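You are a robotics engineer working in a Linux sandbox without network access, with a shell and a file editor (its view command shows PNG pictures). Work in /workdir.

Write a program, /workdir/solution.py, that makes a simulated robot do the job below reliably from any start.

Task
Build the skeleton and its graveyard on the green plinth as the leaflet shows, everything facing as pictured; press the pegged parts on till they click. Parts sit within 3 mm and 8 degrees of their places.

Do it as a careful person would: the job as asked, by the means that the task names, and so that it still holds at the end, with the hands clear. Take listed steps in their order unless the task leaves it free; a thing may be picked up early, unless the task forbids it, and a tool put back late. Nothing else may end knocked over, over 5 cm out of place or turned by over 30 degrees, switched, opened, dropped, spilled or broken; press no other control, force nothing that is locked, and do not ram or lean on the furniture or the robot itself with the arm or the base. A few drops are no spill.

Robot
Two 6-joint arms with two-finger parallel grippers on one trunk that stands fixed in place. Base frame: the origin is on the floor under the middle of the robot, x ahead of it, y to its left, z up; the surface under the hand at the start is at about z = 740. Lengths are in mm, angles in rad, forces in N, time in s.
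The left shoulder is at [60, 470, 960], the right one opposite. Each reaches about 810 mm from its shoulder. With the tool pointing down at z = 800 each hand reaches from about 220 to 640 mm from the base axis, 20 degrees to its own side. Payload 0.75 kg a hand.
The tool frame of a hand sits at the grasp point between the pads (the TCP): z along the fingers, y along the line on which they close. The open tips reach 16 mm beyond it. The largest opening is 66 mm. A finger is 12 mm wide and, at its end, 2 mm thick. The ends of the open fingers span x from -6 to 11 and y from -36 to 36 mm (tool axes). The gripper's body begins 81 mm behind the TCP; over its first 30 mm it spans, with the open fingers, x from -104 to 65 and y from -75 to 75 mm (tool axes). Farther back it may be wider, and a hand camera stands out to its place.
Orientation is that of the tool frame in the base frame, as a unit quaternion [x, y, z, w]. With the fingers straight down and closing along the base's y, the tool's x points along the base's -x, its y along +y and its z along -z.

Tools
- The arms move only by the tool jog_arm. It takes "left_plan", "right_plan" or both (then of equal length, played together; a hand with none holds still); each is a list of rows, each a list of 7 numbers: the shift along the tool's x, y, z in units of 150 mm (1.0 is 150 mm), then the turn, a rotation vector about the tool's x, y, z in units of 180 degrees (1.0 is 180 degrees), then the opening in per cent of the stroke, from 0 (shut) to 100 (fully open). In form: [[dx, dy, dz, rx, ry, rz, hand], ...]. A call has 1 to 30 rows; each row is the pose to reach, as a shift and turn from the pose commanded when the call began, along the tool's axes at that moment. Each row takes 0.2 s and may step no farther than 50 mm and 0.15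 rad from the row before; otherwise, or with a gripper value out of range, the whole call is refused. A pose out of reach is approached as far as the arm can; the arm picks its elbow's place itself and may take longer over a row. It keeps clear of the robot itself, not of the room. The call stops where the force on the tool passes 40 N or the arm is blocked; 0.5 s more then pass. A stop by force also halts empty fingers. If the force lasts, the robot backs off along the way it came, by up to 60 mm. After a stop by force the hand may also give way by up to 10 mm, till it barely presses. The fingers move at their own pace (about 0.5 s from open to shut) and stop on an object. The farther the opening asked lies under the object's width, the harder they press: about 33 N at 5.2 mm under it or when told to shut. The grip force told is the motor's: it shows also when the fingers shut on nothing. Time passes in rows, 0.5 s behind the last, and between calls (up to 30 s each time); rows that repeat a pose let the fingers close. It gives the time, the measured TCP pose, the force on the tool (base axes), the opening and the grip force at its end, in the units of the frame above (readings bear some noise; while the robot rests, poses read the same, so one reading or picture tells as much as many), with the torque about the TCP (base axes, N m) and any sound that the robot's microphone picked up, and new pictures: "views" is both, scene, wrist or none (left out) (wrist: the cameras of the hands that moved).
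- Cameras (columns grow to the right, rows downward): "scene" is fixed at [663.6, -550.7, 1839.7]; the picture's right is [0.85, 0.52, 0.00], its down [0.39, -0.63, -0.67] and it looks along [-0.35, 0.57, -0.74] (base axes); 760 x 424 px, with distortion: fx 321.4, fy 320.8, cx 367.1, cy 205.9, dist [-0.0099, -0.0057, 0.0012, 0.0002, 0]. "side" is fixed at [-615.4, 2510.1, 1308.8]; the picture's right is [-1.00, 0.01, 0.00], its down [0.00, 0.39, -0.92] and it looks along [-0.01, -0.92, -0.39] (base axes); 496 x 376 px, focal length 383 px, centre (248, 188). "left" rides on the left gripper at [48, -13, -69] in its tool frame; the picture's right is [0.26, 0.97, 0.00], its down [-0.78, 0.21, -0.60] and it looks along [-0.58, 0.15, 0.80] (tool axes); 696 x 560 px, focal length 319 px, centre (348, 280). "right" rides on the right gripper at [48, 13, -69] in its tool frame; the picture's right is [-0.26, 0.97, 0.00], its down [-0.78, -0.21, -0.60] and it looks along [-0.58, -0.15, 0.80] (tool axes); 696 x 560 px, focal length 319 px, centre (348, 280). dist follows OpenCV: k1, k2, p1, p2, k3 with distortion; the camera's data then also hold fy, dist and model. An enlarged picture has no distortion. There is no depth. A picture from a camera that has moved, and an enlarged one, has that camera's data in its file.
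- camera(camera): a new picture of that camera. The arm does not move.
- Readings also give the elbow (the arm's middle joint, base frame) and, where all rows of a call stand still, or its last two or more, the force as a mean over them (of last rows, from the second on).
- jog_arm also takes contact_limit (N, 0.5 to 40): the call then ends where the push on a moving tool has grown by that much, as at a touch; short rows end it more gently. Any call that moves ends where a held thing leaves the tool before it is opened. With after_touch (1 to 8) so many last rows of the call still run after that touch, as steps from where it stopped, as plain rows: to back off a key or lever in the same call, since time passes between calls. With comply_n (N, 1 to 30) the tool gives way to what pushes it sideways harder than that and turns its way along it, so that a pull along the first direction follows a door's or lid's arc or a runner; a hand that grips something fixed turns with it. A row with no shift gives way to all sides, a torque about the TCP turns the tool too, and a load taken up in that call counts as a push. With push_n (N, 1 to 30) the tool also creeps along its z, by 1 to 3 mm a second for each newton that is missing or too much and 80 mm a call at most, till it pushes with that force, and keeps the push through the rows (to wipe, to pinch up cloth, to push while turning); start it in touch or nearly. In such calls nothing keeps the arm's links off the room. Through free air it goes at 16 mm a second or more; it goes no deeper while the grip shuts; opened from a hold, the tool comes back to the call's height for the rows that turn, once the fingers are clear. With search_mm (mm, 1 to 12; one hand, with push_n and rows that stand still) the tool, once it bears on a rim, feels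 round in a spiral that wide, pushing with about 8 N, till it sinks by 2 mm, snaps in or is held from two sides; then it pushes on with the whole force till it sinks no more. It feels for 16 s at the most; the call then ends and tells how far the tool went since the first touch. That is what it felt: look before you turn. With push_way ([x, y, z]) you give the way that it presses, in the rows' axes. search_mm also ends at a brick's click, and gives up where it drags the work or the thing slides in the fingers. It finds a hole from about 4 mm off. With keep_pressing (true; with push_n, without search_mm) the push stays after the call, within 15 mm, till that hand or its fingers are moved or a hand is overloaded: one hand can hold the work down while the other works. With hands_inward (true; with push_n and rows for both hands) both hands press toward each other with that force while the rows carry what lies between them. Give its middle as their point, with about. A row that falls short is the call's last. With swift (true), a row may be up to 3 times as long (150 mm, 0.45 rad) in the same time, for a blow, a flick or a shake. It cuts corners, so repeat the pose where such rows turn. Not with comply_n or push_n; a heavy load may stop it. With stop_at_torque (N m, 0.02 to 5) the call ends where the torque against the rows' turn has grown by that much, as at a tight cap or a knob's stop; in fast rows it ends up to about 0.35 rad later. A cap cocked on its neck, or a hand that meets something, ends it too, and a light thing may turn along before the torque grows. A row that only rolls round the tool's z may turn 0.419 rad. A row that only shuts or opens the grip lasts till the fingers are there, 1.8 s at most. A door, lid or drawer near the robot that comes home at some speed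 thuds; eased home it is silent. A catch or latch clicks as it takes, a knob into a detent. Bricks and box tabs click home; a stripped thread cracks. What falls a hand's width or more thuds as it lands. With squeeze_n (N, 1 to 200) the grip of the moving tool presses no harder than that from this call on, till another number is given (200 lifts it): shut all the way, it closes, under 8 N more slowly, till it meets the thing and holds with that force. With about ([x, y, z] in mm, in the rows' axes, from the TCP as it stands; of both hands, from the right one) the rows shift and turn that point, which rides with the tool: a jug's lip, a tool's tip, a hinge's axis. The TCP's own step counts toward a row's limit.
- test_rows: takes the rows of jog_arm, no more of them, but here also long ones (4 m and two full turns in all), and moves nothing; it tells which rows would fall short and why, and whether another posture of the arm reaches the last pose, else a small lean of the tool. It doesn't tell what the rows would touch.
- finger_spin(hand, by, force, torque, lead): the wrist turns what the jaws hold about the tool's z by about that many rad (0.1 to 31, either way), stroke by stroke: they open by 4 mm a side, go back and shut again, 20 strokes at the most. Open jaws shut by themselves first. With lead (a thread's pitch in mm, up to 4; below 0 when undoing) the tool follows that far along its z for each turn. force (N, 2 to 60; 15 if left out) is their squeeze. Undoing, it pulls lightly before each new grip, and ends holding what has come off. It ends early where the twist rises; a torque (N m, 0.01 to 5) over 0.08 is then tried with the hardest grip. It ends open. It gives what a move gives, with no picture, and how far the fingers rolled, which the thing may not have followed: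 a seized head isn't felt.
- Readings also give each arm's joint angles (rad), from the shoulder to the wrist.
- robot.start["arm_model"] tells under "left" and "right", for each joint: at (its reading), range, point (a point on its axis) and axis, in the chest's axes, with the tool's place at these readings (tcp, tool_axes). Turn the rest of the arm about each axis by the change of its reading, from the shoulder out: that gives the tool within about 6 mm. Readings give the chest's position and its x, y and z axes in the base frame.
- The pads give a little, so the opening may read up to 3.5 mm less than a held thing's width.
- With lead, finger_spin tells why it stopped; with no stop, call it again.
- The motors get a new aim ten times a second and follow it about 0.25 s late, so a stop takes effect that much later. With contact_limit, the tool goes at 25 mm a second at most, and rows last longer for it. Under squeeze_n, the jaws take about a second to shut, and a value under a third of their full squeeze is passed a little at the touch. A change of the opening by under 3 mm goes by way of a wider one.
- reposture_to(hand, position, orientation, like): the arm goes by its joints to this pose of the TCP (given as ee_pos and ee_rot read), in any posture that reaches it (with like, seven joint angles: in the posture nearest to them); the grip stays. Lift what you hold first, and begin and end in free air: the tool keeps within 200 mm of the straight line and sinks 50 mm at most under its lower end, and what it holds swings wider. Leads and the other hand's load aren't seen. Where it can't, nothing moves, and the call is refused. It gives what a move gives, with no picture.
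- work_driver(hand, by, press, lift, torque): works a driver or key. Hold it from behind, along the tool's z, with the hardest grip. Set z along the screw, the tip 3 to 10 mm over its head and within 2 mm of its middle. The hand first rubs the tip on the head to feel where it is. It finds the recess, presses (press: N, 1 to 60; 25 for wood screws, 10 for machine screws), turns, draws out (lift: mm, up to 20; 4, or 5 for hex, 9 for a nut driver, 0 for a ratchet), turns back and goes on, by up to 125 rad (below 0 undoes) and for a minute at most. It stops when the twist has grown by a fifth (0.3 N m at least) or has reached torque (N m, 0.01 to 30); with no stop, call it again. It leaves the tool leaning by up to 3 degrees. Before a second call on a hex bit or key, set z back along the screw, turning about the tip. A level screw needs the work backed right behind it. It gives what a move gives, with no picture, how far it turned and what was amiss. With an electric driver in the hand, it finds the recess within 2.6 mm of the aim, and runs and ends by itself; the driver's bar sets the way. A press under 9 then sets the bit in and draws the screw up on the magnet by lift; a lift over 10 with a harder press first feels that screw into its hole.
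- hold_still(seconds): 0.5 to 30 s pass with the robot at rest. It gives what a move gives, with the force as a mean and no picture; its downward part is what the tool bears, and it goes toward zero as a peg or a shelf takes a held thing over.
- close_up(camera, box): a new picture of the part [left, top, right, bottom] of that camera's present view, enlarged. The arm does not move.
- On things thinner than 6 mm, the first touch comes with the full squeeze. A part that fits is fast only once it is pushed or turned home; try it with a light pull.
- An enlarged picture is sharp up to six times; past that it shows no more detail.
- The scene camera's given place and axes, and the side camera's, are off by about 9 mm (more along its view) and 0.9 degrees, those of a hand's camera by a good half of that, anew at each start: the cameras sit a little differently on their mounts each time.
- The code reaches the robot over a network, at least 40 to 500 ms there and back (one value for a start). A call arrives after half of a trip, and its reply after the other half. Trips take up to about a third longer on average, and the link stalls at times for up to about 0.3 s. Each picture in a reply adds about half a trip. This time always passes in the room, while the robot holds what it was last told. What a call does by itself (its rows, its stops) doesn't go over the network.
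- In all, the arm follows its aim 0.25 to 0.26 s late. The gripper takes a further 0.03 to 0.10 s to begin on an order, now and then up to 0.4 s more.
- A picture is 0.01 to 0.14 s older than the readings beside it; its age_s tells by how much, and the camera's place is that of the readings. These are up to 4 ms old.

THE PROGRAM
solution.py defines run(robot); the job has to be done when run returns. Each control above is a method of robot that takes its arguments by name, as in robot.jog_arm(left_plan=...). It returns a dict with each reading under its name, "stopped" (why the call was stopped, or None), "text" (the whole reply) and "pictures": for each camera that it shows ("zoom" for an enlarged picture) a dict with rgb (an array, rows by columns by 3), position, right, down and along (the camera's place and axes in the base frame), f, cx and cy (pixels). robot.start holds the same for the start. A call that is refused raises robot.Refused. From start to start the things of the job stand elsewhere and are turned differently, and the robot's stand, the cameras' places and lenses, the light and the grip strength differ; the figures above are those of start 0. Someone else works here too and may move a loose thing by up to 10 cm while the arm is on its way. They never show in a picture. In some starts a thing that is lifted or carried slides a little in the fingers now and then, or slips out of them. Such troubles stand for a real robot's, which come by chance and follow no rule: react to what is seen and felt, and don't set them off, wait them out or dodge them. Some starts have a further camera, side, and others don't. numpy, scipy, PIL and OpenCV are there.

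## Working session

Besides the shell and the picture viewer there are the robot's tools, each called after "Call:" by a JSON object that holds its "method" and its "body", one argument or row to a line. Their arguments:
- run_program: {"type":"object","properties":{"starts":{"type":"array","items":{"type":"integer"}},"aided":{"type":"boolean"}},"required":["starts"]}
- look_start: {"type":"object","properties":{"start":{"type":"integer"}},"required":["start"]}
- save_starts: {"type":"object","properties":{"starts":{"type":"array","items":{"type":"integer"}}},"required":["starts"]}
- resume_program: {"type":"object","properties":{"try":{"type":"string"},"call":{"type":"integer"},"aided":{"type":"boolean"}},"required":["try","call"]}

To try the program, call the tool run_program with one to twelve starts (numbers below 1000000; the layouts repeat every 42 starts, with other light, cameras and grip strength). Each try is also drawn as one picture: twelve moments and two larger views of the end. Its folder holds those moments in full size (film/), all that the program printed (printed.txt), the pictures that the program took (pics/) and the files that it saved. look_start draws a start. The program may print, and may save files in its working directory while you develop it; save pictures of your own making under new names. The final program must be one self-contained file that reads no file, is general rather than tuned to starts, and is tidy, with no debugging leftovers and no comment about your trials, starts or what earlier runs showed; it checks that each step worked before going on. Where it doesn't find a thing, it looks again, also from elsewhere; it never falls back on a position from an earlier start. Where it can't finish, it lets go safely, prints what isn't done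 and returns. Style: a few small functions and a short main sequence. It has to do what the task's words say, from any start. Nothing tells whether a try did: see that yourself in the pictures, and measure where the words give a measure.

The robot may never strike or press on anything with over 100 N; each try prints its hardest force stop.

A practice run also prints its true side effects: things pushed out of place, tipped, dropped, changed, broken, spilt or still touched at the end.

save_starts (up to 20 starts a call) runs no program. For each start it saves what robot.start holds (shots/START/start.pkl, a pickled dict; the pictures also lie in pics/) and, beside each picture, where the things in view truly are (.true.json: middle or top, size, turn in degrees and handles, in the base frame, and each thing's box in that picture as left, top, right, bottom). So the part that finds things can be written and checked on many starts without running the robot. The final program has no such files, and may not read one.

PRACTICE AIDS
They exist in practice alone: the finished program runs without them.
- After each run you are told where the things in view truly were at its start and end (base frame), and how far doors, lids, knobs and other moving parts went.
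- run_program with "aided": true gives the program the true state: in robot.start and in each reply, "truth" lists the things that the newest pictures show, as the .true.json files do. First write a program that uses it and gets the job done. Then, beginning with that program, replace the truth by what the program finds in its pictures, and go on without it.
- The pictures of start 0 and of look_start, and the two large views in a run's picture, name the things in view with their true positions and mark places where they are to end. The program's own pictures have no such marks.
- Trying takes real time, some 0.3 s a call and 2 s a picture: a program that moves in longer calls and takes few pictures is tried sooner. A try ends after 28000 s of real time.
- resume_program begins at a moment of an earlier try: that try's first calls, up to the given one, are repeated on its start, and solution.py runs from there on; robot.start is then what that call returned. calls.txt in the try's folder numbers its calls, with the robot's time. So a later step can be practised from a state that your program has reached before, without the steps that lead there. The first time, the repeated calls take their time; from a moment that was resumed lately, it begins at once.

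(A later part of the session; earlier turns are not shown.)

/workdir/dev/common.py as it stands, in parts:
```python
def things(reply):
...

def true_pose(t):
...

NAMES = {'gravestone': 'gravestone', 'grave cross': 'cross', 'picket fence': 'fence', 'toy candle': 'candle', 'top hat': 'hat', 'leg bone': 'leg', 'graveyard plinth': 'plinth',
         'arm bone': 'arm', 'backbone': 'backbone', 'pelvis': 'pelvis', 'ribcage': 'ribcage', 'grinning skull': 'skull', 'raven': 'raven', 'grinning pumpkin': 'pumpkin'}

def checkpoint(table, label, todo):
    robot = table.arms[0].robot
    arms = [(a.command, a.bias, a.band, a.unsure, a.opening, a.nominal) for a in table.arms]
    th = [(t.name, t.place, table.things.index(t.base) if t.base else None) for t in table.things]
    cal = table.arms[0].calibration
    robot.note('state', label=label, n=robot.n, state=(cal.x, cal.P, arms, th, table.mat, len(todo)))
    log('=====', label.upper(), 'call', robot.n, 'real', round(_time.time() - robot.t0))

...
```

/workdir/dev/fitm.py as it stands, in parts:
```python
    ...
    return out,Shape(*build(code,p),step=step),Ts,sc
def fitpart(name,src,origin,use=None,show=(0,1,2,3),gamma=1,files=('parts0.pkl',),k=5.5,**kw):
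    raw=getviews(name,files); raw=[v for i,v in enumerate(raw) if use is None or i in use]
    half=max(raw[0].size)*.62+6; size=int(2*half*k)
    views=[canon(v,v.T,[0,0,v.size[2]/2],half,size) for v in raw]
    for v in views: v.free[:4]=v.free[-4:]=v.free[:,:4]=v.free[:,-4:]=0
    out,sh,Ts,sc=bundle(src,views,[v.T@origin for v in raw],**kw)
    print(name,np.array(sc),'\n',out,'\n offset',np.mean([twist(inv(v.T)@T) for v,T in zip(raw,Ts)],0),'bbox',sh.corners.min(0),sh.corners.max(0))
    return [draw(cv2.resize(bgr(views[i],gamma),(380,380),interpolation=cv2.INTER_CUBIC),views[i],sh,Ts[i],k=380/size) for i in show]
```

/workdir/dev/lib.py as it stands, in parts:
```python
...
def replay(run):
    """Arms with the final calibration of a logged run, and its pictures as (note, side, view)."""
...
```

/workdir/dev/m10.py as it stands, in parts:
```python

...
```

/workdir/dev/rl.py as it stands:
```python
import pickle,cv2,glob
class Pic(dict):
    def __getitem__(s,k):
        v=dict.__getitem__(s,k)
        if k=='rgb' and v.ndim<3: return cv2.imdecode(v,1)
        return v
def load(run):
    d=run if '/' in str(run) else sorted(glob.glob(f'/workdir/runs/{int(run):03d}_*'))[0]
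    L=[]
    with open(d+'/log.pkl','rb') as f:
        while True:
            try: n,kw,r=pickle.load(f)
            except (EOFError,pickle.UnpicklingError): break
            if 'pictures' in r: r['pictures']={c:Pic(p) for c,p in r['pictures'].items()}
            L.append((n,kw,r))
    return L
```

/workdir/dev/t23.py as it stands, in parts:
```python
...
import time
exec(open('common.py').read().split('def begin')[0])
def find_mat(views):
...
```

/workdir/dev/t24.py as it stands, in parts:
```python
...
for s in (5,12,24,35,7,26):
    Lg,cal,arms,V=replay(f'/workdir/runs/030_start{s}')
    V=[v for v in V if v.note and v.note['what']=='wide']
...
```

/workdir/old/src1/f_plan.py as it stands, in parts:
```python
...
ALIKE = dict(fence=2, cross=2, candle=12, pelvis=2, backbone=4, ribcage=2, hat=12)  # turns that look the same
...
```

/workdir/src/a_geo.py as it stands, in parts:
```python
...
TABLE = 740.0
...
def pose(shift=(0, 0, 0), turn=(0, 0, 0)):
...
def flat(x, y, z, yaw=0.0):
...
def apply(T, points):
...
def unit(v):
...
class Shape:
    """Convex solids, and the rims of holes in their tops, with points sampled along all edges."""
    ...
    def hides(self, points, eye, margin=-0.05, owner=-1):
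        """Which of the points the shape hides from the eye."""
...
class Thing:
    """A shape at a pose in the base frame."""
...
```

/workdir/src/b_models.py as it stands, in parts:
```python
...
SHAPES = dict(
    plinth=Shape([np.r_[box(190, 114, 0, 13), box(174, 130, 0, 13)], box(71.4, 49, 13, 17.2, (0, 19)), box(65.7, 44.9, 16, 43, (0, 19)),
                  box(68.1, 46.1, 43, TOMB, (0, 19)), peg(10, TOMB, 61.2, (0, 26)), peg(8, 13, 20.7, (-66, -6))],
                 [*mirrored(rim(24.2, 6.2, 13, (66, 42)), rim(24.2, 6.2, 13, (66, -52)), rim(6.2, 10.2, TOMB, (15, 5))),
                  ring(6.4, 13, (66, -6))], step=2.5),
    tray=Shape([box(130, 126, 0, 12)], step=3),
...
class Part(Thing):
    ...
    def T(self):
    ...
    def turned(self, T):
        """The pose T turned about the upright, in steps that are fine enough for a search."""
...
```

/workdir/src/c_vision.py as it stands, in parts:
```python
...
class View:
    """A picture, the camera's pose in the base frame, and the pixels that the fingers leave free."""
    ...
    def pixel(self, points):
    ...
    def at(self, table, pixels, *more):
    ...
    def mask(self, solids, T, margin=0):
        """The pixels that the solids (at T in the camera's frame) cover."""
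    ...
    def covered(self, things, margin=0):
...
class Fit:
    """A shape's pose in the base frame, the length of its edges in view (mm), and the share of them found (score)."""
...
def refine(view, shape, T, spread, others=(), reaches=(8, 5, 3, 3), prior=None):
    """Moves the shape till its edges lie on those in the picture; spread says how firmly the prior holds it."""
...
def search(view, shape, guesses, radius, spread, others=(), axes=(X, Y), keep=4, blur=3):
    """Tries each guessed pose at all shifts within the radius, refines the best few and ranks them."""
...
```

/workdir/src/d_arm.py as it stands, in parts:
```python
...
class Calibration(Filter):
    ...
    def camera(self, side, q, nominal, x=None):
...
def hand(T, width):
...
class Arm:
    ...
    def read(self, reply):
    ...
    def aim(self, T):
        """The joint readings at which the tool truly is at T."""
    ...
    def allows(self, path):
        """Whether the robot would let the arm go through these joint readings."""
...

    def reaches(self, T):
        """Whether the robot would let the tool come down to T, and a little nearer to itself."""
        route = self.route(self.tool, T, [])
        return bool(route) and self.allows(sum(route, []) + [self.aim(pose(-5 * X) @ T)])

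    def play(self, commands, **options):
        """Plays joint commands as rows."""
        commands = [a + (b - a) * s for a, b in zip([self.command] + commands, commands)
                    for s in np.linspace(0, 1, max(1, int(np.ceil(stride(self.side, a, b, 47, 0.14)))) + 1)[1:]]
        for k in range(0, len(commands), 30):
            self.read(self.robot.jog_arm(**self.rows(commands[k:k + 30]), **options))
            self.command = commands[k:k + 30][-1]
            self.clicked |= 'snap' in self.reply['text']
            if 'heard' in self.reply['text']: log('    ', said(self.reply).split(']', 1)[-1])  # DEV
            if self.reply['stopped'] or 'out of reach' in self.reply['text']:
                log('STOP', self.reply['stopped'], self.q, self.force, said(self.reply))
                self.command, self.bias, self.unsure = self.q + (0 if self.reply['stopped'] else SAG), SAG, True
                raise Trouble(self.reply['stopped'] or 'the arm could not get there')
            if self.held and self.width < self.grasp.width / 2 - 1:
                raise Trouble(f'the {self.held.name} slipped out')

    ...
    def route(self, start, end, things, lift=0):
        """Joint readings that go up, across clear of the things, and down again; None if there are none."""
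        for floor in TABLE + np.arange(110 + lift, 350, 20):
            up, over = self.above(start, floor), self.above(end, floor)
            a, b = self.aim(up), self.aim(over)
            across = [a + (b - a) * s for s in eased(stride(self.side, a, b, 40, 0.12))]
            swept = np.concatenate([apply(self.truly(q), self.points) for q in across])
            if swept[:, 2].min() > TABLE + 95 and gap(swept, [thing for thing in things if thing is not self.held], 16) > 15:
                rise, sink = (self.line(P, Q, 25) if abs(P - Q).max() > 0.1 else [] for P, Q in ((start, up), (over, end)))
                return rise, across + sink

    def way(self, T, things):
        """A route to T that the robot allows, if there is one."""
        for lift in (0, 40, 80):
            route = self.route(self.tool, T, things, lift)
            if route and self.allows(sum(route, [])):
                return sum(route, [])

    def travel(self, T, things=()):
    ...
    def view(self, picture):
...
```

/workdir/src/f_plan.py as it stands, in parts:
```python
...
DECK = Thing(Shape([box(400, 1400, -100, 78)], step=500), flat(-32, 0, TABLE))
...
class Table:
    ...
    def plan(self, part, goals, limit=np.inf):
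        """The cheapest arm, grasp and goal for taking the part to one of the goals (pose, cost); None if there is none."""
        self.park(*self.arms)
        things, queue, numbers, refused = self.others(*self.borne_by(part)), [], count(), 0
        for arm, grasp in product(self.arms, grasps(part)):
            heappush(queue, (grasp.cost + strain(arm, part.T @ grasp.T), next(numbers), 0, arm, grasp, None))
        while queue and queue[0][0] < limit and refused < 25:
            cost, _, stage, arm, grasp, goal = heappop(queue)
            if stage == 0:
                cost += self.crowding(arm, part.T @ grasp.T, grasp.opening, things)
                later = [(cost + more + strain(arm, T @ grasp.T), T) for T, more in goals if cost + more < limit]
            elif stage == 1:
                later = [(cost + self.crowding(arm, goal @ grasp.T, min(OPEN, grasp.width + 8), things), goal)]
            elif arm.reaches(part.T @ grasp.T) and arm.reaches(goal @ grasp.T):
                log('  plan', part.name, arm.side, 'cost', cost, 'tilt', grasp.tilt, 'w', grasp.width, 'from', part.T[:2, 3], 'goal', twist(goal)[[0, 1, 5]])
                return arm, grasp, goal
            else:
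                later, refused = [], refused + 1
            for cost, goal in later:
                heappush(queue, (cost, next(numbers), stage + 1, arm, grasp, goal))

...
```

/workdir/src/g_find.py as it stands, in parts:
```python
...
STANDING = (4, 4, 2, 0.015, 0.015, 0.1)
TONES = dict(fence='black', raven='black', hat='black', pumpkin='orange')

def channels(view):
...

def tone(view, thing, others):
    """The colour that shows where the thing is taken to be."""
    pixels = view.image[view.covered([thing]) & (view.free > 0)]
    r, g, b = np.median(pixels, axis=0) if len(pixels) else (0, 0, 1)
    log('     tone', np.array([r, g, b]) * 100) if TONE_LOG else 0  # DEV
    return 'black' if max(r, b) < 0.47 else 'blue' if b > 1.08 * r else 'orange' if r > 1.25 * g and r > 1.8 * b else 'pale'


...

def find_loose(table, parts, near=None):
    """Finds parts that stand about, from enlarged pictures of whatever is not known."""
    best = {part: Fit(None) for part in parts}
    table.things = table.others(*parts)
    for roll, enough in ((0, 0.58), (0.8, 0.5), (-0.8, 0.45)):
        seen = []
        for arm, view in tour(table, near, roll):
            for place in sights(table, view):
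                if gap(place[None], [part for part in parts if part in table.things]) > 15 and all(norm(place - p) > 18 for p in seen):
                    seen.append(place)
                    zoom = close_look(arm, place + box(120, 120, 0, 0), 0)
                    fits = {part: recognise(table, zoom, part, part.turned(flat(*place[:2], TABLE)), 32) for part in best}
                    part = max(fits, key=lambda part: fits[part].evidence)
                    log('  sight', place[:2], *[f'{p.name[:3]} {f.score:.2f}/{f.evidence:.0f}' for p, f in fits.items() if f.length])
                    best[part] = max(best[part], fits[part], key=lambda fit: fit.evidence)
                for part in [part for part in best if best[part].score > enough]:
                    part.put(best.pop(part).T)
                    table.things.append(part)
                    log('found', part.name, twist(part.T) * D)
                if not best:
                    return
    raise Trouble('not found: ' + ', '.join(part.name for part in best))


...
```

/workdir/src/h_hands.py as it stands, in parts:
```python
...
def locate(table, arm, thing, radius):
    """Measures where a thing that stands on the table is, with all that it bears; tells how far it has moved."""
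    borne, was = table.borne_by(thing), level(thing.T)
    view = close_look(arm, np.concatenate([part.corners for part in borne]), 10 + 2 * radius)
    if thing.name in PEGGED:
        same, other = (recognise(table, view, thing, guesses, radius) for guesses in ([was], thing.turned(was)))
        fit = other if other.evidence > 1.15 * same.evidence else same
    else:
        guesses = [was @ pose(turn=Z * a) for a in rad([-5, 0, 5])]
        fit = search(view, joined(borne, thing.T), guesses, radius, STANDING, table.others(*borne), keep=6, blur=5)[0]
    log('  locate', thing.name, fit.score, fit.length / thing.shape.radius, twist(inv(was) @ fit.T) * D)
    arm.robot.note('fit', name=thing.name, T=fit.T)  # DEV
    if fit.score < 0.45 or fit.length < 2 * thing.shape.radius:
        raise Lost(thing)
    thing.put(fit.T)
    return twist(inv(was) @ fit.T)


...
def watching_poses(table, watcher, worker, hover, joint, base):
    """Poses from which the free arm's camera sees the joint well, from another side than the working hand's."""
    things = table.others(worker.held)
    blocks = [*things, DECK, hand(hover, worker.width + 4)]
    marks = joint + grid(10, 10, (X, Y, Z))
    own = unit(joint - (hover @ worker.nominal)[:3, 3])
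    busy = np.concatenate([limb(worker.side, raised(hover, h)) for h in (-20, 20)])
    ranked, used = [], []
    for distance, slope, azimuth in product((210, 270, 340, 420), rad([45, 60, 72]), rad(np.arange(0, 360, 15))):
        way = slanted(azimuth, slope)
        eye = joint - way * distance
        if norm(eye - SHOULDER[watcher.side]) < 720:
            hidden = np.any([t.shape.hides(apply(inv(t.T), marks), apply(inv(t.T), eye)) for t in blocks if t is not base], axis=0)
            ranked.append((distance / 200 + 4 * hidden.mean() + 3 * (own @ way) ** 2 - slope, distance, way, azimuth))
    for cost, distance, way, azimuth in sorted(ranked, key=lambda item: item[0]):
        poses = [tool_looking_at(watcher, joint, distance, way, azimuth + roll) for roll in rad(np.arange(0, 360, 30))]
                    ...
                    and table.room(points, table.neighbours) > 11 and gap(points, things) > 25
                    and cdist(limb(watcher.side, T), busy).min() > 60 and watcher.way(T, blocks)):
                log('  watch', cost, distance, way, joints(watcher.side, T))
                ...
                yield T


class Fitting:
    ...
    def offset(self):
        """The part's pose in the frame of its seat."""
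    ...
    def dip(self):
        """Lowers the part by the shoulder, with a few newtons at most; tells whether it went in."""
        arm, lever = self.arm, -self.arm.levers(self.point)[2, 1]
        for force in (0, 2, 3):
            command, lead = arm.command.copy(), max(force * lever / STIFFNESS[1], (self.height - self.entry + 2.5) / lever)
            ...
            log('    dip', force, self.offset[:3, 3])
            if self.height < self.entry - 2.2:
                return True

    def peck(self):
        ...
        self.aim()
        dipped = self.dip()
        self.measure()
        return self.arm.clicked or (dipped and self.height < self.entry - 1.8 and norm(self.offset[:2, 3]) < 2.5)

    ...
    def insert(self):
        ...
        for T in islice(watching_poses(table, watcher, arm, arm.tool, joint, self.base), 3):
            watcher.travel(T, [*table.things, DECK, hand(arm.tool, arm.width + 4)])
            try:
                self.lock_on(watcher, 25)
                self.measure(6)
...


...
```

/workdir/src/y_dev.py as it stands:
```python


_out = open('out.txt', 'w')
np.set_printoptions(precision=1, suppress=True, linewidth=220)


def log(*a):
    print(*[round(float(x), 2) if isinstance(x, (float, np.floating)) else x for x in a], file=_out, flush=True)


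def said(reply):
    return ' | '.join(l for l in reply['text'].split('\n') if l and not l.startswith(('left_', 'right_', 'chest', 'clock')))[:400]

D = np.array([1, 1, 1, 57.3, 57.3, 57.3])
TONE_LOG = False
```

```bash
cd /workdir/dev; cat > t25.py <<'P'
from lib import *
exec(open('common.py').read().split('def checkpoint')[0])
def truth(Lg):
    out={}
    for n,kw,r in Lg[:150]:
        if 'truth' in r:
            for x in things(r): out.setdefault(x['name'],x)
    return out
for run in ['032_start0','032_start1','032_start3']+[f'030_start{s}' for s in (5,12,24,35,7,26)]:
    Lg,cal,arms,V=replay('/workdir/runs/'+run); th=truth(Lg)
    row=[]
    for name in ('top hat','raven','grinning pumpkin','pelvis','grinning skull'):
        t=th[name]; T=true_pose(t); sh=SHAPES[NAMES[name]]; got=[]
        for v in V[:100]:
            p=v.pixel(apply(T,sh.corners))
            if (v.at(v.free,p)>0).all() and unit(v.camera[:3,3]-T[:3,3])[2]>.8 and len(got)<2:
                f=search(v,sh,[T],14,STANDING,keep=2,blur=3)[0]
                if f.score>.5:
                    r,g,b=channels(v); blue=(b>1.08*r)&(g>1.05*r)&(b>.3)&(v.free>0)
                    got.append((np.median(v.image[v.covered([Thing(sh,f.T)])],axis=0)*100).round().astype(int).tolist()+[int(100*np.median(b[blue]))])
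        row.append(f'{name[-3:]} {got}'.replace(', ',' '))
    print(run[4:],*row)
P
python t25.py
```

```text
Traceback (most recent call last):
  File "/workdir/dev/t25.py", line 13, in <module>
    t=th[name]; T=true_pose(t); sh=SHAPES[NAMES[name]]; got=[]
      ~~^^^^^^
KeyError: 'top hat'
```

```bash
cd /workdir/dev; sed -i "s/        t=th\[name\]; /        if name not in th: continue\n        t=th[name]; /; s/Lg\[:150\]/Lg[:260]/" t25.py; python t25.py
```

```text
start0 ven [[49 49 49 81] [47 46 46 85]] kin [[98 73 55 81] [100 74 49 85]] vis [[91 86 79 78] [94 89 80 81]] ull [[93 89 82 78] [100 100 94 85]]
start1 hat [[49 47 45 63] [47 45 46 72]] ven [[39 39 38 67] [39 39 37 70]] kin [[99 69 39 70] [93 66 38 75]] vis [[85 80 71 70] [86 80 70 63]] ull [[97 91 80 67] [97 90 80 70]]
start3 ven [[40 38 38 67] [39 37 36 71]] kin [[93 63 40 68] [90 60 33 66]] vis [[90 82 74 67] [84 78 70 68]] ull [[95 87 77 67] [88 79 70 63]]
start5 hat [[63 59 57 72] [57 55 54 73]] ven [] kin [[93 63 38 77] [97 72 50 75]] vis [[93 88 81 75] [94 91 86 78]] ull [[100 95 87 74] [97 94 87 74]]
start12 ven [[42 42 42 70] [43 41 40 71]] kin [[91 65 43 70] [99 72 50 77]] vis [[88 83 76 71] [89 82 74 68]] ull [[95 90 81 68] [95 90 81 68]]
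start24 hat [[50 49 48 76] [67 64 63 78]] ven [[43 43 43 76] [44 43 43 76]] kin [[95 70 46 78]] vis [[94 92 84 76] [93 87 80 77]] ull [[99 96 88 76] [100 92 83 76]]
start35 hat [[59 55 54 82] [54 50 48 65]] ven [[50 44 39 76] [50 44 39 80]] kin [[98 72 47 82] [99 72 46 76]] vis [[88 83 75 68] [89 82 73 63]] ull [[90 82 72 63]]
start7 hat [[45 42 42 73]] ven [[47 47 47 76] [51 52 51 77]] kin [[91 65 40 74] [85 59 35 74]] vis [[95 91 84 76] [92 86 78 73]] ull [[100 96 89 74] [100 98 92 76]]
start26 ven [[42 43 42 72] [38 37 37 70]] kin [[95 68 39 67] [83 57 34 71]] vis [[85 82 76 72] [73 71 67 69]] ull [[88 83 76 62]]
```

```bash
cd /workdir/dev; cat > t26.py <<'P'
from lib import *
exec(open('t25.py').read().split('for run in')[0])
sh=SHAPES['pumpkin']
FACE=np.array([[x,-16.3,z] for x,z in ((5.4,14.5),(-5.4,14.5),(6.8,13.8),(-6.8,13.8),(5.4,16.5),(-5.4,16.5),(7,8),(-7,8))]+[[x,-14.5,16.8] for x in (5.4,-5.4)])
def rep(v,T,tag):
    f=search(v,sh,[T],14,STANDING,keep=2,blur=3)[0]
    if f.score<.5: return
    F=[refine(v,sh,f.T@pose(turn=Z*a),STANDING,reaches=(4,3,3)) for a in rad(np.arange(0,360,45))]
    d=apply(inv(T),v.camera[:3,3]); 
    dark=[]
    for g in F:
        eye=apply(inv(g.T),v.camera[:3,3]); body=Thing(Shape(sh.solids[:8],step=50),g.T); face=Thing(Shape(sh.solids[9:],step=50),g.T)
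        P=face.shape.some; P=P[~sh.hides(P,eye,-.3)]
        m=v.mask([P[P[:,0]*s>2][P[P[:,0]*s>2][:,2]>12] for s in(1,-1) if ((P[:,0]*s>2)&(P[:,2]>12)).any()],inv(v.camera)@g.T)
        r,_,b=np.moveaxis(v.image[m],1,0)
        dark.append(int(((r<.6)&(b<1.2*r)).mean()*100) if m.any() else -1)
    print(tag,'az %.0f el %.0f px/mm %.1f'%(np.degrees(np.arctan2(d[1],d[0])),np.degrees(np.arcsin(unit(d)[2])),v.f/norm(d)),[int(g.evidence) for g in F],dark)
P=pickle.load(open('parts0.pkl','rb'))
for d in P['grinning pumpkin']:
    v=View(d,d['camera']); v.free=d['free']; rep(v,d['T'],'p0')
for run in ['032_start0','032_start1','032_start3']:
    Lg,cal,arms,V=replay('/workdir/runs/'+run); T=true_pose(truth(Lg)['grinning pumpkin']); n=0
    for v in V[:110]:
        if v.f>400 and (v.at(v.free,v.pixel(apply(T,sh.corners)))>0).all() and n<7: rep(v,T,run[4:]); n+=1
P
python t26.py
```

```text
p0 az -143 el 89 px/mm 7.8 [51, 47, 44, 41, 41, 40, 38, 42] [97, 54, 13, 18, 11, 14, 11, 48]
p0 az -94 el 37 px/mm 7.8 [34, 18, 22, 24, 26, 23, 23, 21] [45, 5, 0, 0, -1, 0, 0, 17]
p0 az -65 el 53 px/mm 7.7 [40, 30, 28, 30, 31, 32, 31, 30] [58, 32, 0, 0, 0, 0, 0, 10]
p0 az -5 el 52 px/mm 7.9 [41, 34, 31, 33, 35, 36, 36, 37] [94, 44, 0, 13, 4, 0, 0, 24]
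p0 az 144 el 70 px/mm 8.0 [48, 42, 40, 39, 38, 36, 37, 43] [98, 40, 3, 6, 25, 24, 18, 52]
p0 az 175 el 28 px/mm 6.4 [25, 20, 22, 17, 18, 11, 16, 14] [78, 100, -1, 0, 0, 0, 0, 43]
p0 az -156 el 52 px/mm 7.7 [41, 36, 35, 33, 31, 29, 32, 29] [73, 38, 0, 0, 0, 0, 0, 41]
start1 az 36 el 27 px/mm 1.5 [68, 72, 58, 62, 54, 49, 57, 59] [57, 27, 0, 0, 1, 0, 0, -1]
start1 az 20 el 26 px/mm 1.4 [72, 64, 60, 58, 43, 49, 57, 57] [66, 30, 0, 0, 12, 25, -1, 0]
start1 az 54 el 64 px/mm 2.4 [98, 82, 81, 72, 76, 81, 77, 78] [91, 53, 9, 0, 2, 6, 10, 37]
start1 az -159 el 72 px/mm 5.5 [74, 64, 58, 55, 55, 55, 56, 55] [94, 45, 13, 14, 12, 21, 26, 60]
start1 az -16 el 73 px/mm 5.5 [72, 49, 47, 49, 54, 54, 54, 60] [92, 52, 15, 9, 11, 13, 13, 32]
start1 az -16 el 73 px/mm 9.7 [39, 29, 26, 27, 30, 30, 30, 33] [88, 55, 20, 8, 7, 7, 11, 25]
start1 az -20 el 69 px/mm 10.9 [30, 21, 19, 21, 23, 25, 26, 26] [95, 47, 10, 4, 9, 10, 9, 42]
start3 az -9 el 39 px/mm 1.1 [76, 44, 43, 41, 32, 41, 42, 48] [25, 28, 0, 0, 0, 0, 0, 0]
start3 az 27 el 40 px/mm 1.3 [61, 45, 44, 42, 37, 41, 42, 47] [26, 30, 0, 0, 0, 0, 0, 0]
start3 az -47 el 33 px/mm 1.5 [79, 62, 47, 48, 50, 52, 50, 53] [83, 46, 0, 1, 10, -1, 0, 25]
start3 az -43 el 45 px/mm 1.5 [96, 75, 65, 64, 63, 61, 66, 70] [79, 48, 0, 13, 18, 0, 0, 12]
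start3 az -1 el 38 px/mm 1.4 [61, 46, 47, 44, 43, 42, 46, 50] [48, 34, 0, 1, 24, 42, 0, 16]
start3 az -43 el 54 px/mm 2.7 [95, 62, 67, 67, 64, 64, 73, 73] [84, 35, 0, 17, 50, 37, 46, 41]
start3 az 101 el 57 px/mm 2.5 [88, 75, 70, 76, 66, 72, 74, 73] [93, 50, 27, 11, 0, 0, 25, 66]
```

```bash
cd /workdir; python - <<'P'
def sub(p,a,b,n=1):
    s=open(p).read(); assert s.count(a)>=1,(p,a); open(p,'w').write(s.replace(a,b))
p='src/g_find.py'; s=open(p).read()
a=s.index('def tone('); b=s.index('def find_loose')
s=s[:a]+'''def has_colour(view, part, T):
    """Whether the colour that shows where the part is taken to be could be its own."""
    pixels = view.image[view.covered([Thing(part.shape, T)]) & (view.free > 0)]
    r, g, b = np.median(pixels, axis=0) if len(pixels) else (0, 0, 1)
    if part.name in BLACK:
        return r < 0.72 and b < 1.15 * r
    return r > 0.6 and b < 1.08 * r and (r > 1.2 * g and r > 1.6 * b) == (part.name == 'pumpkin')


def recognise(table, view, part, T, radius):
    """The best fit of the part, turned any way, near T."""
    others = table.others(part)
    fits = search(view, part.shape, part.turned(T), radius, STANDING, others, keep=6, blur=5)
    fits = [fit for fit in fits if has_colour(view, part, fit.T)] or [Fit(T)]
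    if fits[0].score > 0.4 and part.name not in ALIKE:
        fits = [refine(view, part.shape, fits[0].T @ pose(turn=Z * a), STANDING, others, (4, 3, 3)) for a in rad(np.arange(0, 360, 45))]
    return max(fits, key=lambda fit: fit.evidence)


'''+s[b:]
s=s.replace("TONES = dict(fence='black', raven='black', hat='black', pumpkin='orange')","BLACK = ('fence', 'raven', 'hat')")
s=s.replace("recognise(table, zoom, part, part.turned(flat(*place[:2], TABLE)), 32)","recognise(table, zoom, part, flat(*place[:2], TABLE), 32)")
open(p,'w').write(s)
sub('src/h_hands.py','''        same, other = (recognise(table, view, thing, guesses, radius) for guesses in ([was], thing.turned(was)))
        fit = other if other.evidence > 1.15 * same.evidence else same
''','''        fit = recognise(table, view, thing, was, radius)
''')
sub('src/h_hands.py','for force in (0, 2, 3):','for force in (0, 4, 6, 8):')
sub('src/h_hands.py','''            if self.height < self.entry - 2.2:
                return True
''','''            if self.height < self.entry - 2.2 or arm.clicked:
                break
''')
sub('src/h_hands.py','''"""Lowers the part by the shoulder, with a few newtons at most; tells whether it went in."""''','''"""Lowers the part by the shoulder, with a few newtons at most."""''')
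sub('src/h_hands.py','''        dipped = self.dip()
''','''        self.dip()
''')
sub('src/h_hands.py','''(dipped and self.height < self.entry - 1.8 and norm(self.offset[:2, 3]) < 2.5)''','''(self.height < self.entry - 1.4 and norm(self.offset[:2, 3]) < 1.6)''')
sub('src/h_hands.py','''            watcher.travel(T, [*table.things, DECK, hand(arm.tool, arm.width + 4)])
            try:
''','''            try:
                watcher.travel(T, [*table.things, DECK, hand(arm.tool, arm.width + 4)])
''')
s=open('src/d_arm.py').read()
a=s.index('    def reaches('); b=s.index('    def play(')
s=s[:a]+s[b:]
s=s.replace('''        """A route to T that the robot allows, if there is one."""
''','''        """A route to T that the robot allows, with a margin toward itself, if there is one."""
''').replace("if route and self.allows(sum(route, [])):\n                return sum(route, [])","if route and self.allows(route + [self.aim(pose(-(X + Z) * margin) @ T)]):\n                return route")
s=s.replace("def way(self, T, things):","def way(self, T, things=(), margin=0):").replace("return rise, across + sink","return rise + across + sink")
open('src/d_arm.py','w').write(s)
sub('src/f_plan.py',"arm.reaches(part.T @ grasp.T) and arm.reaches(goal @ grasp.T)","arm.way(part.T @ grasp.T, margin=5) and arm.way(goal @ grasp.T, margin=5)")
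sub('src/h_hands.py',"watcher.way(T, blocks)","watcher.way(T, blocks, 12)")
sub('src/y_dev.py',"TONE_LOG = False\n","")
P
dev/build.sh dev/m10.py
```

```text
1672 solution.py
```

Call:
{"method": "run_program", "body": {
  "starts": [0,1,2,3,4],
  "aided": true
}}

```text
start 0: the program ran to its end; ended at 788 s after 375 calls; force stops 0; side effects: none; picture: runs/033_start0/film.png
truly, at the start (base frame, mm): graveyard plinth middle [421.0, -101.0, 771.0], turned -135.0 degrees; gravestone middle [486.0, -260.0, 776.0], turned -90.0 degrees; grave cross middle [486.0, -336.0, 779.0], turned -90.0 degrees; picket fence middle [431.0, -260.0, 766.0], turned -90.0 degrees; picket fence middle [431.0, -336.0, 766.0], turned -90.0 degrees; toy candle middle [388.0, -298.0, 770.0], turned -90.0 degrees; leg bone middle [464.0, 169.0, 767.0], turned 180.0 degrees; arm bone middle [465.0, 93.0, 768.0], turned 180.0 degrees; leg bone middle [464.0, 131.0, 767.0], turned 180.0 degrees; arm bone middle [465.0, 55.0, 768.0], turned 180.0 degrees; grinning pumpkin middle [220.0, -148.0, 755.0], turned 99.0 degrees; raven middle [233.0, -206.0, 757.0], turned 78.0 degrees; pelvis middle [472.0, 232.0, 753.0], turned 179.0 degrees; backbone middle [335.0, 226.0, 758.0], turned -136.0 degrees; ribcage middle [212.0, 63.0, 765.0], turned -77.0 degrees; grinning skull middle [354.0, 86.0, 773.0], turned -74.0 degrees
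truly, at the end (base frame, mm): graveyard plinth middle [312.0, -21.0, 771.0], turned -89.0 degrees; gravestone middle [486.0, -260.0, 776.0], turned -90.0 degrees; grave cross middle [361.0, -265.0, 758.0], turned -86.0 degrees; picket fence middle [260.0, 45.0, 767.0], turned 91.0 degrees; picket fence middle [261.0, -87.0, 767.0], turned -89.0 degrees; toy candle middle [388.0, -298.0, 770.0], turned -90.0 degrees; leg bone middle [464.0, 169.0, 767.0], turned 180.0 degrees; arm bone middle [465.0, 93.0, 768.0], turned 180.0 degrees; leg bone middle [464.0, 131.0, 767.0], turned 180.0 degrees; arm bone middle [465.0, 55.0, 768.0], turned 180.0 degrees; grinning pumpkin middle [220.0, -148.0, 755.0], turned 99.0 degrees; raven middle [233.0, -206.0, 757.0], turned 78.0 degrees; pelvis middle [472.0, 232.0, 753.0], turned 179.0 degrees; backbone middle [335.0, 226.0, 758.0], turned -136.0 degrees; ribcage middle [212.0, 63.0, 765.0], turned -77.0 degrees; grinning skull middle [307.0, 147.0, 773.0], turned 1.0 degrees
FAILED SystemExit('dropped cross')
left 14 real 732

start 1: the program ran to its end; ended at 1952 s after 1129 calls; force stops 0; side effects: sk arm1 is still touched; picture: runs/033_start1/film.png
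truly, at the start (base frame, mm): graveyard plinth middle [381.0, 11.0, 771.0], turned -88.0 degrees; gravestone middle [486.0, -160.0, 776.0], turned -90.0 degrees; grave cross middle [486.0, -236.0, 779.0], turned -90.0 degrees; picket fence middle [431.0, -160.0, 766.0], turned -90.0 degrees; picket fence middle [431.0, -236.0, 766.0], turned -90.0 degrees; toy candle middle [388.0, -198.0, 770.0], turned -90.0 degrees; leg bone middle [464.0, 269.0, 767.0], turned 180.0 degrees; arm bone middle [465.0, 193.0, 768.0], turned 180.0 degrees; leg bone middle [464.0, 231.0, 767.0], turned 180.0 degrees; arm bone middle [465.0, 155.0, 768.0], turned 180.0 degrees; grinning pumpkin middle [254.0, -100.0, 755.0], turned 39.0 degrees; raven middle [341.0, 145.0, 757.0], turned -92.0 degrees; pelvis middle [499.0, 23.0, 753.0], turned 60.0 degrees; backbone middle [535.0, 311.0, 758.0], turned -128.0 degrees; ribcage middle [351.0, 309.0, 765.0], turned -139.0 degrees; grinning skull middle [313.0, 220.0, 773.0], turned 42.0 degrees
truly, at the end (base frame, mm): graveyard plinth middle [300.0, -30.0, 771.0], turned -89.0 degrees; gravestone middle [341.0, 37.0, 777.0], turned -89.0 degrees; grave cross middle [343.0, -96.0, 780.0], turned -89.0 degrees; picket fence middle [246.0, 35.0, 767.0], turned 91.0 degrees; picket fence middle [249.0, -98.0, 767.0], turned -89.0 degrees; toy candle middle [295.0, -97.0, 771.0], turned 179.0 degrees; leg bone middle [278.0, -46.0, 781.0], turned -179.0 degrees; arm bone middle [465.0, 193.0, 768.0], turned 180.0 degrees; leg bone middle [278.0, -16.0, 781.0], turned -179.0 degrees; arm bone middle [363.0, 7.0, 899.0], turned 89.0 degrees; grinning pumpkin middle [292.0, 36.0, 768.0], turned -90.0 degrees; raven middle [341.0,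 34.0, 822.0], turned -89.0 degrees; pelvis middle [326.0, -30.0, 807.0], turned 93.0 degrees; backbone middle [326.0, -30.0, 829.0], turned 92.0 degrees; ribcage middle [326.0, -30.0, 865.0], turned 2.0 degrees; grinning skull middle [313.0, 220.0, 773.0], turned 42.0 degrees
FAILED Trouble('there is no free way for the arm')
left 4 real 2138

start 2: the program ran to its end; ended at 1340 s after 980 calls; force stops 0; side effects: sk stone is still touched; picture: runs/033_start2/film.png
truly, at the start (base frame, mm): graveyard plinth middle [427.0, -137.0, 771.0], turned -17.0 degrees; gravestone middle [486.0, -310.0, 776.0], turned -90.0 degrees; grave cross middle [486.0, -386.0, 779.0], turned -90.0 degrees; picket fence middle [431.0, -310.0, 766.0], turned -90.0 degrees; picket fence middle [431.0, -386.0, 766.0], turned -90.0 degrees; toy candle middle [388.0, -348.0, 770.0], turned -90.0 degrees; leg bone middle [464.0, 119.0, 767.0], turned 180.0 degrees; arm bone middle [465.0, 43.0, 768.0], turned 180.0 degrees; leg bone middle [464.0, 81.0, 767.0], turned 180.0 degrees; arm bone middle [465.0, 5.0, 768.0], turned 180.0 degrees; grinning pumpkin middle [241.0, -274.0, 755.0], turned -2.0 degrees; raven middle [259.0, -83.0, 757.0], turned -163.0 degrees; pelvis middle [379.0, 163.0, 753.0], turned -72.0 degrees; backbone middle [329.0, 102.0, 758.0], turned 114.0 degrees; ribcage middle [257.0, 68.0, 765.0], turned -90.0 degrees; grinning skull middle [251.0, -195.0, 773.0], turned 134.0 degrees
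truly, at the end (base frame, mm): graveyard plinth middle [307.0, -20.0, 771.0], turned -90.0 degrees; gravestone middle [350.0, 46.0, 802.0], turned -91.0 degrees; grave cross middle [348.0, -86.0, 780.0], turned -91.0 degrees; picket fence middle [255.0, 47.0, 767.0], turned 90.0 degrees; picket fence middle [254.0, -86.0, 767.0], turned -90.0 degrees; toy candle middle [388.0, -348.0, 770.0], turned -90.0 degrees; leg bone middle [464.0, 119.0, 767.0], turned 180.0 degrees; arm bone middle [465.0, 43.0, 768.0], turned 180.0 degrees; leg bone middle [464.0, 81.0, 767.0], turned 180.0 degrees; arm bone middle [465.0, 5.0, 768.0], turned 180.0 degrees; grinning pumpkin middle [241.0, -274.0, 755.0], turned -2.0 degrees; raven middle [320.0, -225.0, 757.0], turned 46.0 degrees; pelvis middle [379.0, 163.0, 753.0], turned -72.0 degrees; backbone middle [329.0, 102.0, 758.0], turned 114.0 degrees; ribcage middle [282.0, -374.0, 765.0], turned 0.0 degrees; grinning skull middle [251.0, -195.0, 773.0], turned 134.0 degrees
FAILED Trouble('the gravestone would not go in')
left 13 real 1479

start 3: the program ran to its end; ended at 1762 s after 1125 calls; force stops 0; side effects: sk back is still touched; picture: runs/033_start3/film.png
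truly, at the start (base frame, mm): graveyard plinth middle [407.0, -29.0, 771.0], turned -94.0 degrees; gravestone middle [486.0, -210.0, 776.0], turned -90.0 degrees; grave cross middle [486.0, -286.0, 779.0], turned -90.0 degrees; picket fence middle [431.0, -210.0, 766.0], turned -90.0 degrees; picket fence middle [431.0, -286.0, 766.0], turned -90.0 degrees; toy candle middle [388.0, -248.0, 770.0], turned -90.0 degrees; leg bone middle [464.0, 219.0, 767.0], turned 180.0 degrees; arm bone middle [465.0, 143.0, 768.0], turned 180.0 degrees; leg bone middle [464.0, 181.0, 767.0], turned 180.0 degrees; arm bone middle [465.0, 105.0, 768.0], turned 180.0 degrees; grinning pumpkin middle [533.0, -120.0, 755.0], turned 156.0 degrees; raven middle [291.0, -95.0, 757.0], turned -146.0 degrees; pelvis middle [261.0, 50.0, 753.0], turned -37.0 degrees; backbone middle [266.0, 161.0, 758.0], turned -122.0 degrees; ribcage middle [360.0, 181.0, 765.0], turned 5.0 degrees; grinning skull middle [533.0, 40.0, 773.0], turned 139.0 degrees
truly, at the end (base frame, mm): graveyard plinth middle [487.0, 394.0, 989.0], turned 180.0 degrees; gravestone middle [553.0, 354.0, 986.0], turned 180.0 degrees; grave cross middle [423.0, 355.0, 1012.0], turned 180.0 degrees; picket fence middle [551.0, 446.0, 971.0], turned 0.0 degrees; picket fence middle [421.0, 447.0, 994.0], turned 179.0 degrees; toy candle middle [422.0, 401.0, 1000.0], turned 90.0 degrees; leg bone middle [474.0, 417.0, 1000.0], turned 90.0 degrees; arm bone middle [465.0, 143.0, 768.0], turned 180.0 degrees; leg bone middle [503.0, 417.0, 995.0], turned 90.0 degrees; arm bone middle [465.0, 105.0, 768.0], turned 180.0 degrees; grinning pumpkin middle [551.0, 399.0, 975.0], turned 179.0 degrees; raven middle [558.0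, 360.0, 1031.0], turned 179.0 degrees; pelvis middle [493.0, 370.0, 1027.0], turned 179.0 degrees; backbone middle [497.0, 371.0, 1048.0], turned -91.0 degrees; ribcage middle [360.0, 181.0, 765.0], turned 5.0 degrees; grinning skull middle [533.0, 40.0, 773.0], turned 139.0 degrees
FAILED Trouble('there is no free way for the arm')
left 6 real 2052

start 4: the program ran to its end; ended at 2125 s after 1332 calls; force stops 0; side effects: sk ribs is still touched; picture: runs/033_start4/film.png
truly, at the start (base frame, mm): graveyard plinth middle [487.0, -53.0, 771.0], turned -76.0 degrees; gravestone middle [536.0, -210.0, 776.0], turned -90.0 degrees; grave cross middle [536.0, -286.0, 779.0], turned -90.0 degrees; picket fence middle [481.0, -210.0, 766.0], turned -90.0 degrees; picket fence middle [481.0, -286.0, 766.0], turned -90.0 degrees; toy candle middle [438.0, -248.0, 770.0], turned -90.0 degrees; leg bone middle [514.0, 219.0, 767.0], turned 180.0 degrees; arm bone middle [515.0, 143.0, 768.0], turned 180.0 degrees; leg bone middle [514.0, 181.0, 767.0], turned 180.0 degrees; arm bone middle [515.0, 105.0, 768.0], turned 180.0 degrees; grinning pumpkin middle [599.0, -352.0, 755.0], turned -78.0 degrees; raven middle [351.0, -11.0, 757.0], turned -162.0 degrees; pelvis middle [328.0, -77.0, 753.0], turned 101.0 degrees; backbone middle [475.0, 255.0, 758.0], turned -4.0 degrees; ribcage middle [390.0, 265.0, 765.0], turned -101.0 degrees; grinning skull middle [422.0, 119.0, 773.0], turned 88.0 degrees
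truly, at the end (base frame, mm): graveyard plinth middle [478.0, 406.0, 957.0], turned -180.0 degrees; gravestone middle [545.0, 367.0, 955.0], turned -180.0 degrees; grave cross middle [415.0, 367.0, 979.0], turned -180.0 degrees; picket fence middle [542.0, 458.0, 939.0], turned 0.0 degrees; picket fence middle [412.0, 458.0, 961.0], turned -180.0 degrees; toy candle middle [413.0, 412.0, 967.0], turned 91.0 degrees; leg bone middle [465.0, 429.0, 968.0], turned 90.0 degrees; arm bone middle [515.0, 143.0, 768.0], turned 180.0 degrees; leg bone middle [495.0, 429.0, 963.0], turned 90.0 degrees; arm bone middle [515.0, 105.0, 768.0], turned 180.0 degrees; grinning pumpkin middle [543.0, 412.0, 943.0], turned -180.0 degrees; raven middle [549.0, 372.0, 999.0], turned 179.0 degrees; pelvis middle [484.0, 382.0, 994.0], turned 0.0 degrees; backbone middle [488.0, 383.0, 1015.0], turned 180.0 degrees; ribcage middle [494.0, 385.0, 1051.0], turned -180.0 degrees; grinning skull middle [422.0, 119.0, 773.0], turned 89.0 degrees
FAILED Trouble('there is no free way for the arm')
left 5 real 2492
```

```bash
cd /workdir; cat > dev/ov.py <<'P'
"""Overview of a run: per step the number of pecks, watches and the troubles."""
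import sys,glob,re
for d in sorted(glob.glob(f'/workdir/runs/{int(sys.argv[1]):03d}_*')):
    if len(sys.argv)>2 and d.split('start')[1] not in sys.argv[2:]: continue
    steps=[['SURVEY',[]]]
    for l in open(d+'/out.txt'):
        if l.startswith('====='): steps.append([l.split()[1],[]])
        else: steps[-1][1].append(l.strip())
    row=[]
    for n,L in steps:
        pecks=sum(l.startswith('dip 0') for l in L); w=sum(l.startswith('watch') for l in L); f=sum(l.startswith('set down') for l in L)
        tr=[re.sub(r'TROUBLE( in insert:)? |Trouble|the ','',l)[:44] for l in L if l.startswith(('TROUBLE','STOP','HELD'))]
        u=list(dict.fromkeys(tr))
        row.append(f"{n[:4].lower()}{pecks or ''}"+(f'w{w}' if w>1 else '')+(f'f{f}' if f else '')+(' <'+'; '.join(f'{t}'+(f' x{tr.count(t)}' if tr.count(t)>1 else '') for t in u[:4])+'>' if tr else ''))
    print(d.split('_')[-1][5:]+':',*row)
P
python dev/ov.py 33; awk '/===== CROSS/,0' runs/033_start0/out.txt | cut -c1-220 | head -20
```

```text
0: survf2 fenc1 fenc3 cros <STOP stopped in row 27 (right hand): held th; ('stopped in row 27 (right hand): held thing>
1: survf2 fenc2 fenc1 cros2w2 <plinth> grav1 cand4w3 <candle and its seat cannot be made out x2> pump1f1 <Lost(pumpkin)> rave1w3 <plinth x2> pelv1w2 <plinth> leg1 leg1 back1 ribc1 arm1w3 <arm and its seat cannot be made out x3; ('arm would not go in'); ('there is no free way for arm') x11>
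2: survf4 fenc2 fenc1 cros2w2 <plinth> gravw36 <plinth x36; ('gravestone would not go in') x12>
3: survf3 fenc4 fenc1 cros2w2 <plinth> grav3 cand3w2 <candle and its seat cannot be made out> pump1 rave1w3 <plinth x2> pelv1 leg1 leg1 back1w2 <plinth; ('there is no free way for arm') x10; Lost(plinth); ('not found: plinth')>
4: survf3 fenc1 fenc1 cros6w2 <plinth> grav6w6 <plinth x4; gravestone and its seat cannot be made out; ('gravestone would not go in')> cand2w2 <candle and its seat cannot be made out> pump1 rave1w2 <plinth> pelv1w3 <plinth x2> leg1 leg1w4 <leg and its seat cannot be made out; plinth x2; ('leg would not go in')> back1w2 <plinth> ribc3w2 <plinth; ('there is no free way for arm') x10; Lost(plinth); ('not found: plinth')>
===== CROSS call 351 real 702
  plan cross right cost 0.0 tilt 0 w 8 from [ 478.  -339.7] goal [349.7 -87.6  -1.6]
  locate tray 0.64 8.2 [-0.7 -0.5 -2.6  0.3 -0.  -0.1]
  sighted cross 0.55 [ 0.6  0.1 -1.8  0.3  0.4  0.1]
  sighted cross 0.55 [-0.1 -0.2  1.3 -0.6 -0.5  0. ]
  width 7.1 8 [ 0.1  0.  -0.3]
STOP stopped in row 27 (right hand): the held thing left the tool; the commanded pose is now the measured one [ 0.9 -0.8  1.3  0.   1.1  2.5] [-0.7 -0.5 -0.1] right joints allow a turn about the tool's z of: [0.524, -5.4
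TROUBLE Trouble('stopped in row 27 (right hand): the held thing left the tool; the commanded pose is now the measured one')
Traceback (most recent call last):
  File "solution.py", line 1667, in run
    build(table, todo)
    ~~~~~^^^^^^^^^^^^^
  File "solution.py", line 1595, in build
    insist(table, add_part, part, table.named(base)[0], seat)
    ~~~~~~^^^^^^^^^^^^^^^^^^^^^^^^^^^^^^^^^^^^^^^^^^^^^^^^^^^
  File "solution.py", line 1542, in insist
    recover(table, trouble)
    ~~~~~~~^^^^^^^^^^^^^^^^
  File "solution.py", line 1533, in recover
    raise SystemExit(f'dropped {lost.name}')  # DEV
```

```bash
cd /workdir; grep -h -B3 -A0 'in insert: plinth' runs/033_start{1,2,3,4}/out.txt | grep -v refused | grep 'watch\|lock left\|lock right' | cut -c1-110 | awk '!s[$0]++' | head -24; awk '/===== BACKBONE/,0' runs/033_start3/out.txt | cut -c1-190 | grep -v refused | sed -n '7,26p'; tail -5 runs/033_start0/calls.txt | cut -c1-200
```

```text
  watch 0.63 270 [ 0.9 -0.2 -0.3] [-1.7 -0.7  1.5  1.3  1.  -2.2]
  lock left 0.13 2376.45 [-16.3   1.1  21.    0.5   0.1   3.1]
  lock left 0.78 1485.2 [ 1.4  0.7  0.2 -0.2  0.1  0.1]
  watch 0.12 270 [ 0.9 -0.2 -0.3] [ 1.7 -0.5  0.9 -1.1  1.6  2.6]
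  lock right 0.39 3369.98 [ 0.4 -0.7 -0.3  0.2 -0.4 -0.2]
  watch 0.31 270 [ 0.9  0.2 -0.3] [ 1.8 -0.6  1.3 -1.2  1.5  0.6]
  lock right 0.36 1754.56 [-0.5 -0.8 -0.8  0.3 -0.4 -0.4]
  watch 0.09 270 [ 0.8 -0.5 -0.3] [-1.7 -0.9  1.8  1.4  1.1 -1.2]
  lock left 0.37 2645.49 [ 0.8  1.8 -1.2 -0.1  0.2  0.1]
  watch 0.49 270 [ 0.9 -0.2 -0.3] [-1.6 -0.7  1.5  1.3  1.  -2.2]
  lock left 0.04 1893.15 [-17.6   5.7 -30.5  -0.    0.1  -0.1]
  watch 0.3 270 [ 0.9  0.2 -0.3] [-1.7 -0.6  1.2  1.   1.5 -2.3]
  lock left 0.09 2328.01 [ 7.9  1.9 20.3  0.2 -0.1 -2.9]
  watch 0.31 270 [ 0.9 -0.2 -0.3] [-1.7 -1.   2.   1.5  1.  -2.6]
  lock left 0.11 2169.36 [15.2 -8.4 29.8 -0.9  0.6  1. ]
  watch 1.34 420 [ 0.7 -0.7 -0.3] [-2.3 -1.4  2.6  1.3  1.2 -1.7]
  lock left 0.22 2563.88 [-0.4  2.4 36.1 -0.5 -0.8 -3.3]
  lock left 0.06 1880.89 [-18.5  -4.1 -30.6   0.2  -0.2  -0.3]
  watch 0.32 270 [ 0.9 -0.2 -0.3] [-1.7 -1.   2.   1.5  1.  -2.6]
  lock left 0.09 2275.96 [17.9 -4.7 28.2 -0.3  0.2  3. ]
  watch 1.35 420 [ 0.7 -0.7 -0.3] [-2.3 -1.4  2.6  1.3  1.2 -1.7]
  lock left 0.21 2506.11 [-1.1  1.9 35.8 -0.6  0.3  0.2]
  lock left 0.11 2297.84 [21.3  3.5 18.3  0.1 -0.4 -0.5]
  lock left 0.1 2179.64 [16.4 -7.2 29.1 -0.5 -0.   3.3]
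  feel 0.63 0.63 20.65 20.48 [ 0.6  1.   0.3 -0.  -0.3  1. ]
  lock left 0.7 1724.38 [-1.5 -0.7  0.7 -0.1  0.1  0. ]
  watch 0.2 270 [ 1.   0.  -0.3] [ 1.7 -0.9  1.6 -1.1  1.3  2.3]
  lock right 0.38 2383.44 [ 2.3  0.2 -3.2 -0.  -0.4 -0.5]
  TROUBLE in insert: plinth
  watch 0.45 270 [ 0.7 -0.4 -0.5] [ 1.7 -0.3  0.6 -1.1  1.9 -2.1]
  lock right 0.69 3608.29 [ 1.8 -0.6 -3.6 -0.3 -0.5 -0.4]
  measure [-0.8  0.2 21.8  0.4  0.1 -0.2] dH [ 0.6  1.  -0.4 -0.2 -0.2  0.5] dB [0.2 0.  0.3] [-0.3 -0.6  0.1] 0.64 0.68 0.66 0.50 0.68 0.57
    aimed 0 [-0.6 -0.1  8.8] 0.16
  measure [-1.   0.1  8.3 -0.1  0.  -0.2] dH [-0.  -0.   0.2  0.1  0.2  0.2] dB [-0.3  0.3  0.3] [0.  0.1 0.2] 0.62 0.71 0.67 0.49 0.66 0.58
    aimed 5 [ 0.1 -0.1  4.6] 0.49
    dip 0 [2.  0.7 5.8]
    dip 4 [ 1.1 -0.1  4.1]
  measure [-0.  -0.1  4.8 -0.  -0.6 -0.3] dH [ 0.3  0.2 -0.5 -0.2 -0.3  0.1] dB [-0.9 -0.2 -0.3] [-1.   0.1 -0.3] 0.62 0.74 0.63 0.49 0.62 0.54
    press 2 [ 1.5  0.6  0.9  0.2 -1.  -0.3] [ 1.4 -2.6  2.4] 17.9
      | head pan, tilt: [-0.01, 0.777] | heard: snap
    press 4 [ 2.8  1.2  0.   0.3 -1.4 -0.3] [ 2.3 -3.6  7.6] 17.9
  measure [ 0.2  0.2  0.3  0.7 -1.4 -0.4] dH [ 0.1 -0.2 -0.7 -0.2  0.2 -0. ] dB [-4.1 -1.8  0.5] [-3.5 -0.1 -1.2] 0.54 0.72 0.73 0.49 0.61 0.58
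TROUBLE Trouble('there is no free way for the arm')
  plan backbone left cost 0.0 tilt 0 w 20 from [328.9 -23.4] goal [328.9 -23.4  -1.6]
371 779.9 s jog_arm
372 781.0 s reposture_to
373 781.5 s test_rows
374 786.7 s jog_arm
375 787.1 s camera
```

```bash
cd /workdir/dev; rm -f /tmp/m.png; python - <<'P'
from fits import *
Lg=load('/workdir/runs/033_start0')
for n,kw,r in Lg[-8:]:
    if n=='jog_arm': print(n,len(kw.get('right_plan',kw.get('left_plan'))),r['clock'],np.round(r['right_ee_pos']),r['right_width'],[l for l in r['text'].split('\n') if 'heard' in l or 'stopped' in l])
for n,kw,r in Lg[-1:]:
    for t in r['truth']:
        if 'cross' in t['name']: print(t)
P
ls /workdir/runs/033_start0/film | head -20
```

```text
jog_arm 27 772.5 [349. -79. 854.] 0.0 ['stopped in row 27 (right hand): the held thing left the tool; the commanded pose is now the measured one']
jog_arm 3 774.3 [349. -79. 854.] 16.1 []
jog_arm 11 777.5 [352. -76. 906.] 16.1 []
jog_arm 7 779.9 [353. -75. 910.] 16.1 []
jog_arm 20 786.7 [ 335. -395. 1036.] 16.1 []
{'name': 'grave cross', 'centre': [361.0, -265.0, 758.0], 'size': [38.0, 8.0, 72.0], 'yaw': -86.0, 'tilt': 84, 'foot_top_z': [735.0, 780.0]}
00_0s.png
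01_30s.png
02_66s.png
03_96s.png
04_132s.png
05_169s.png
06_274s.png
07_344s.png
08_428s.png
09_532s.png
10_734s.png
11_788s.png
```

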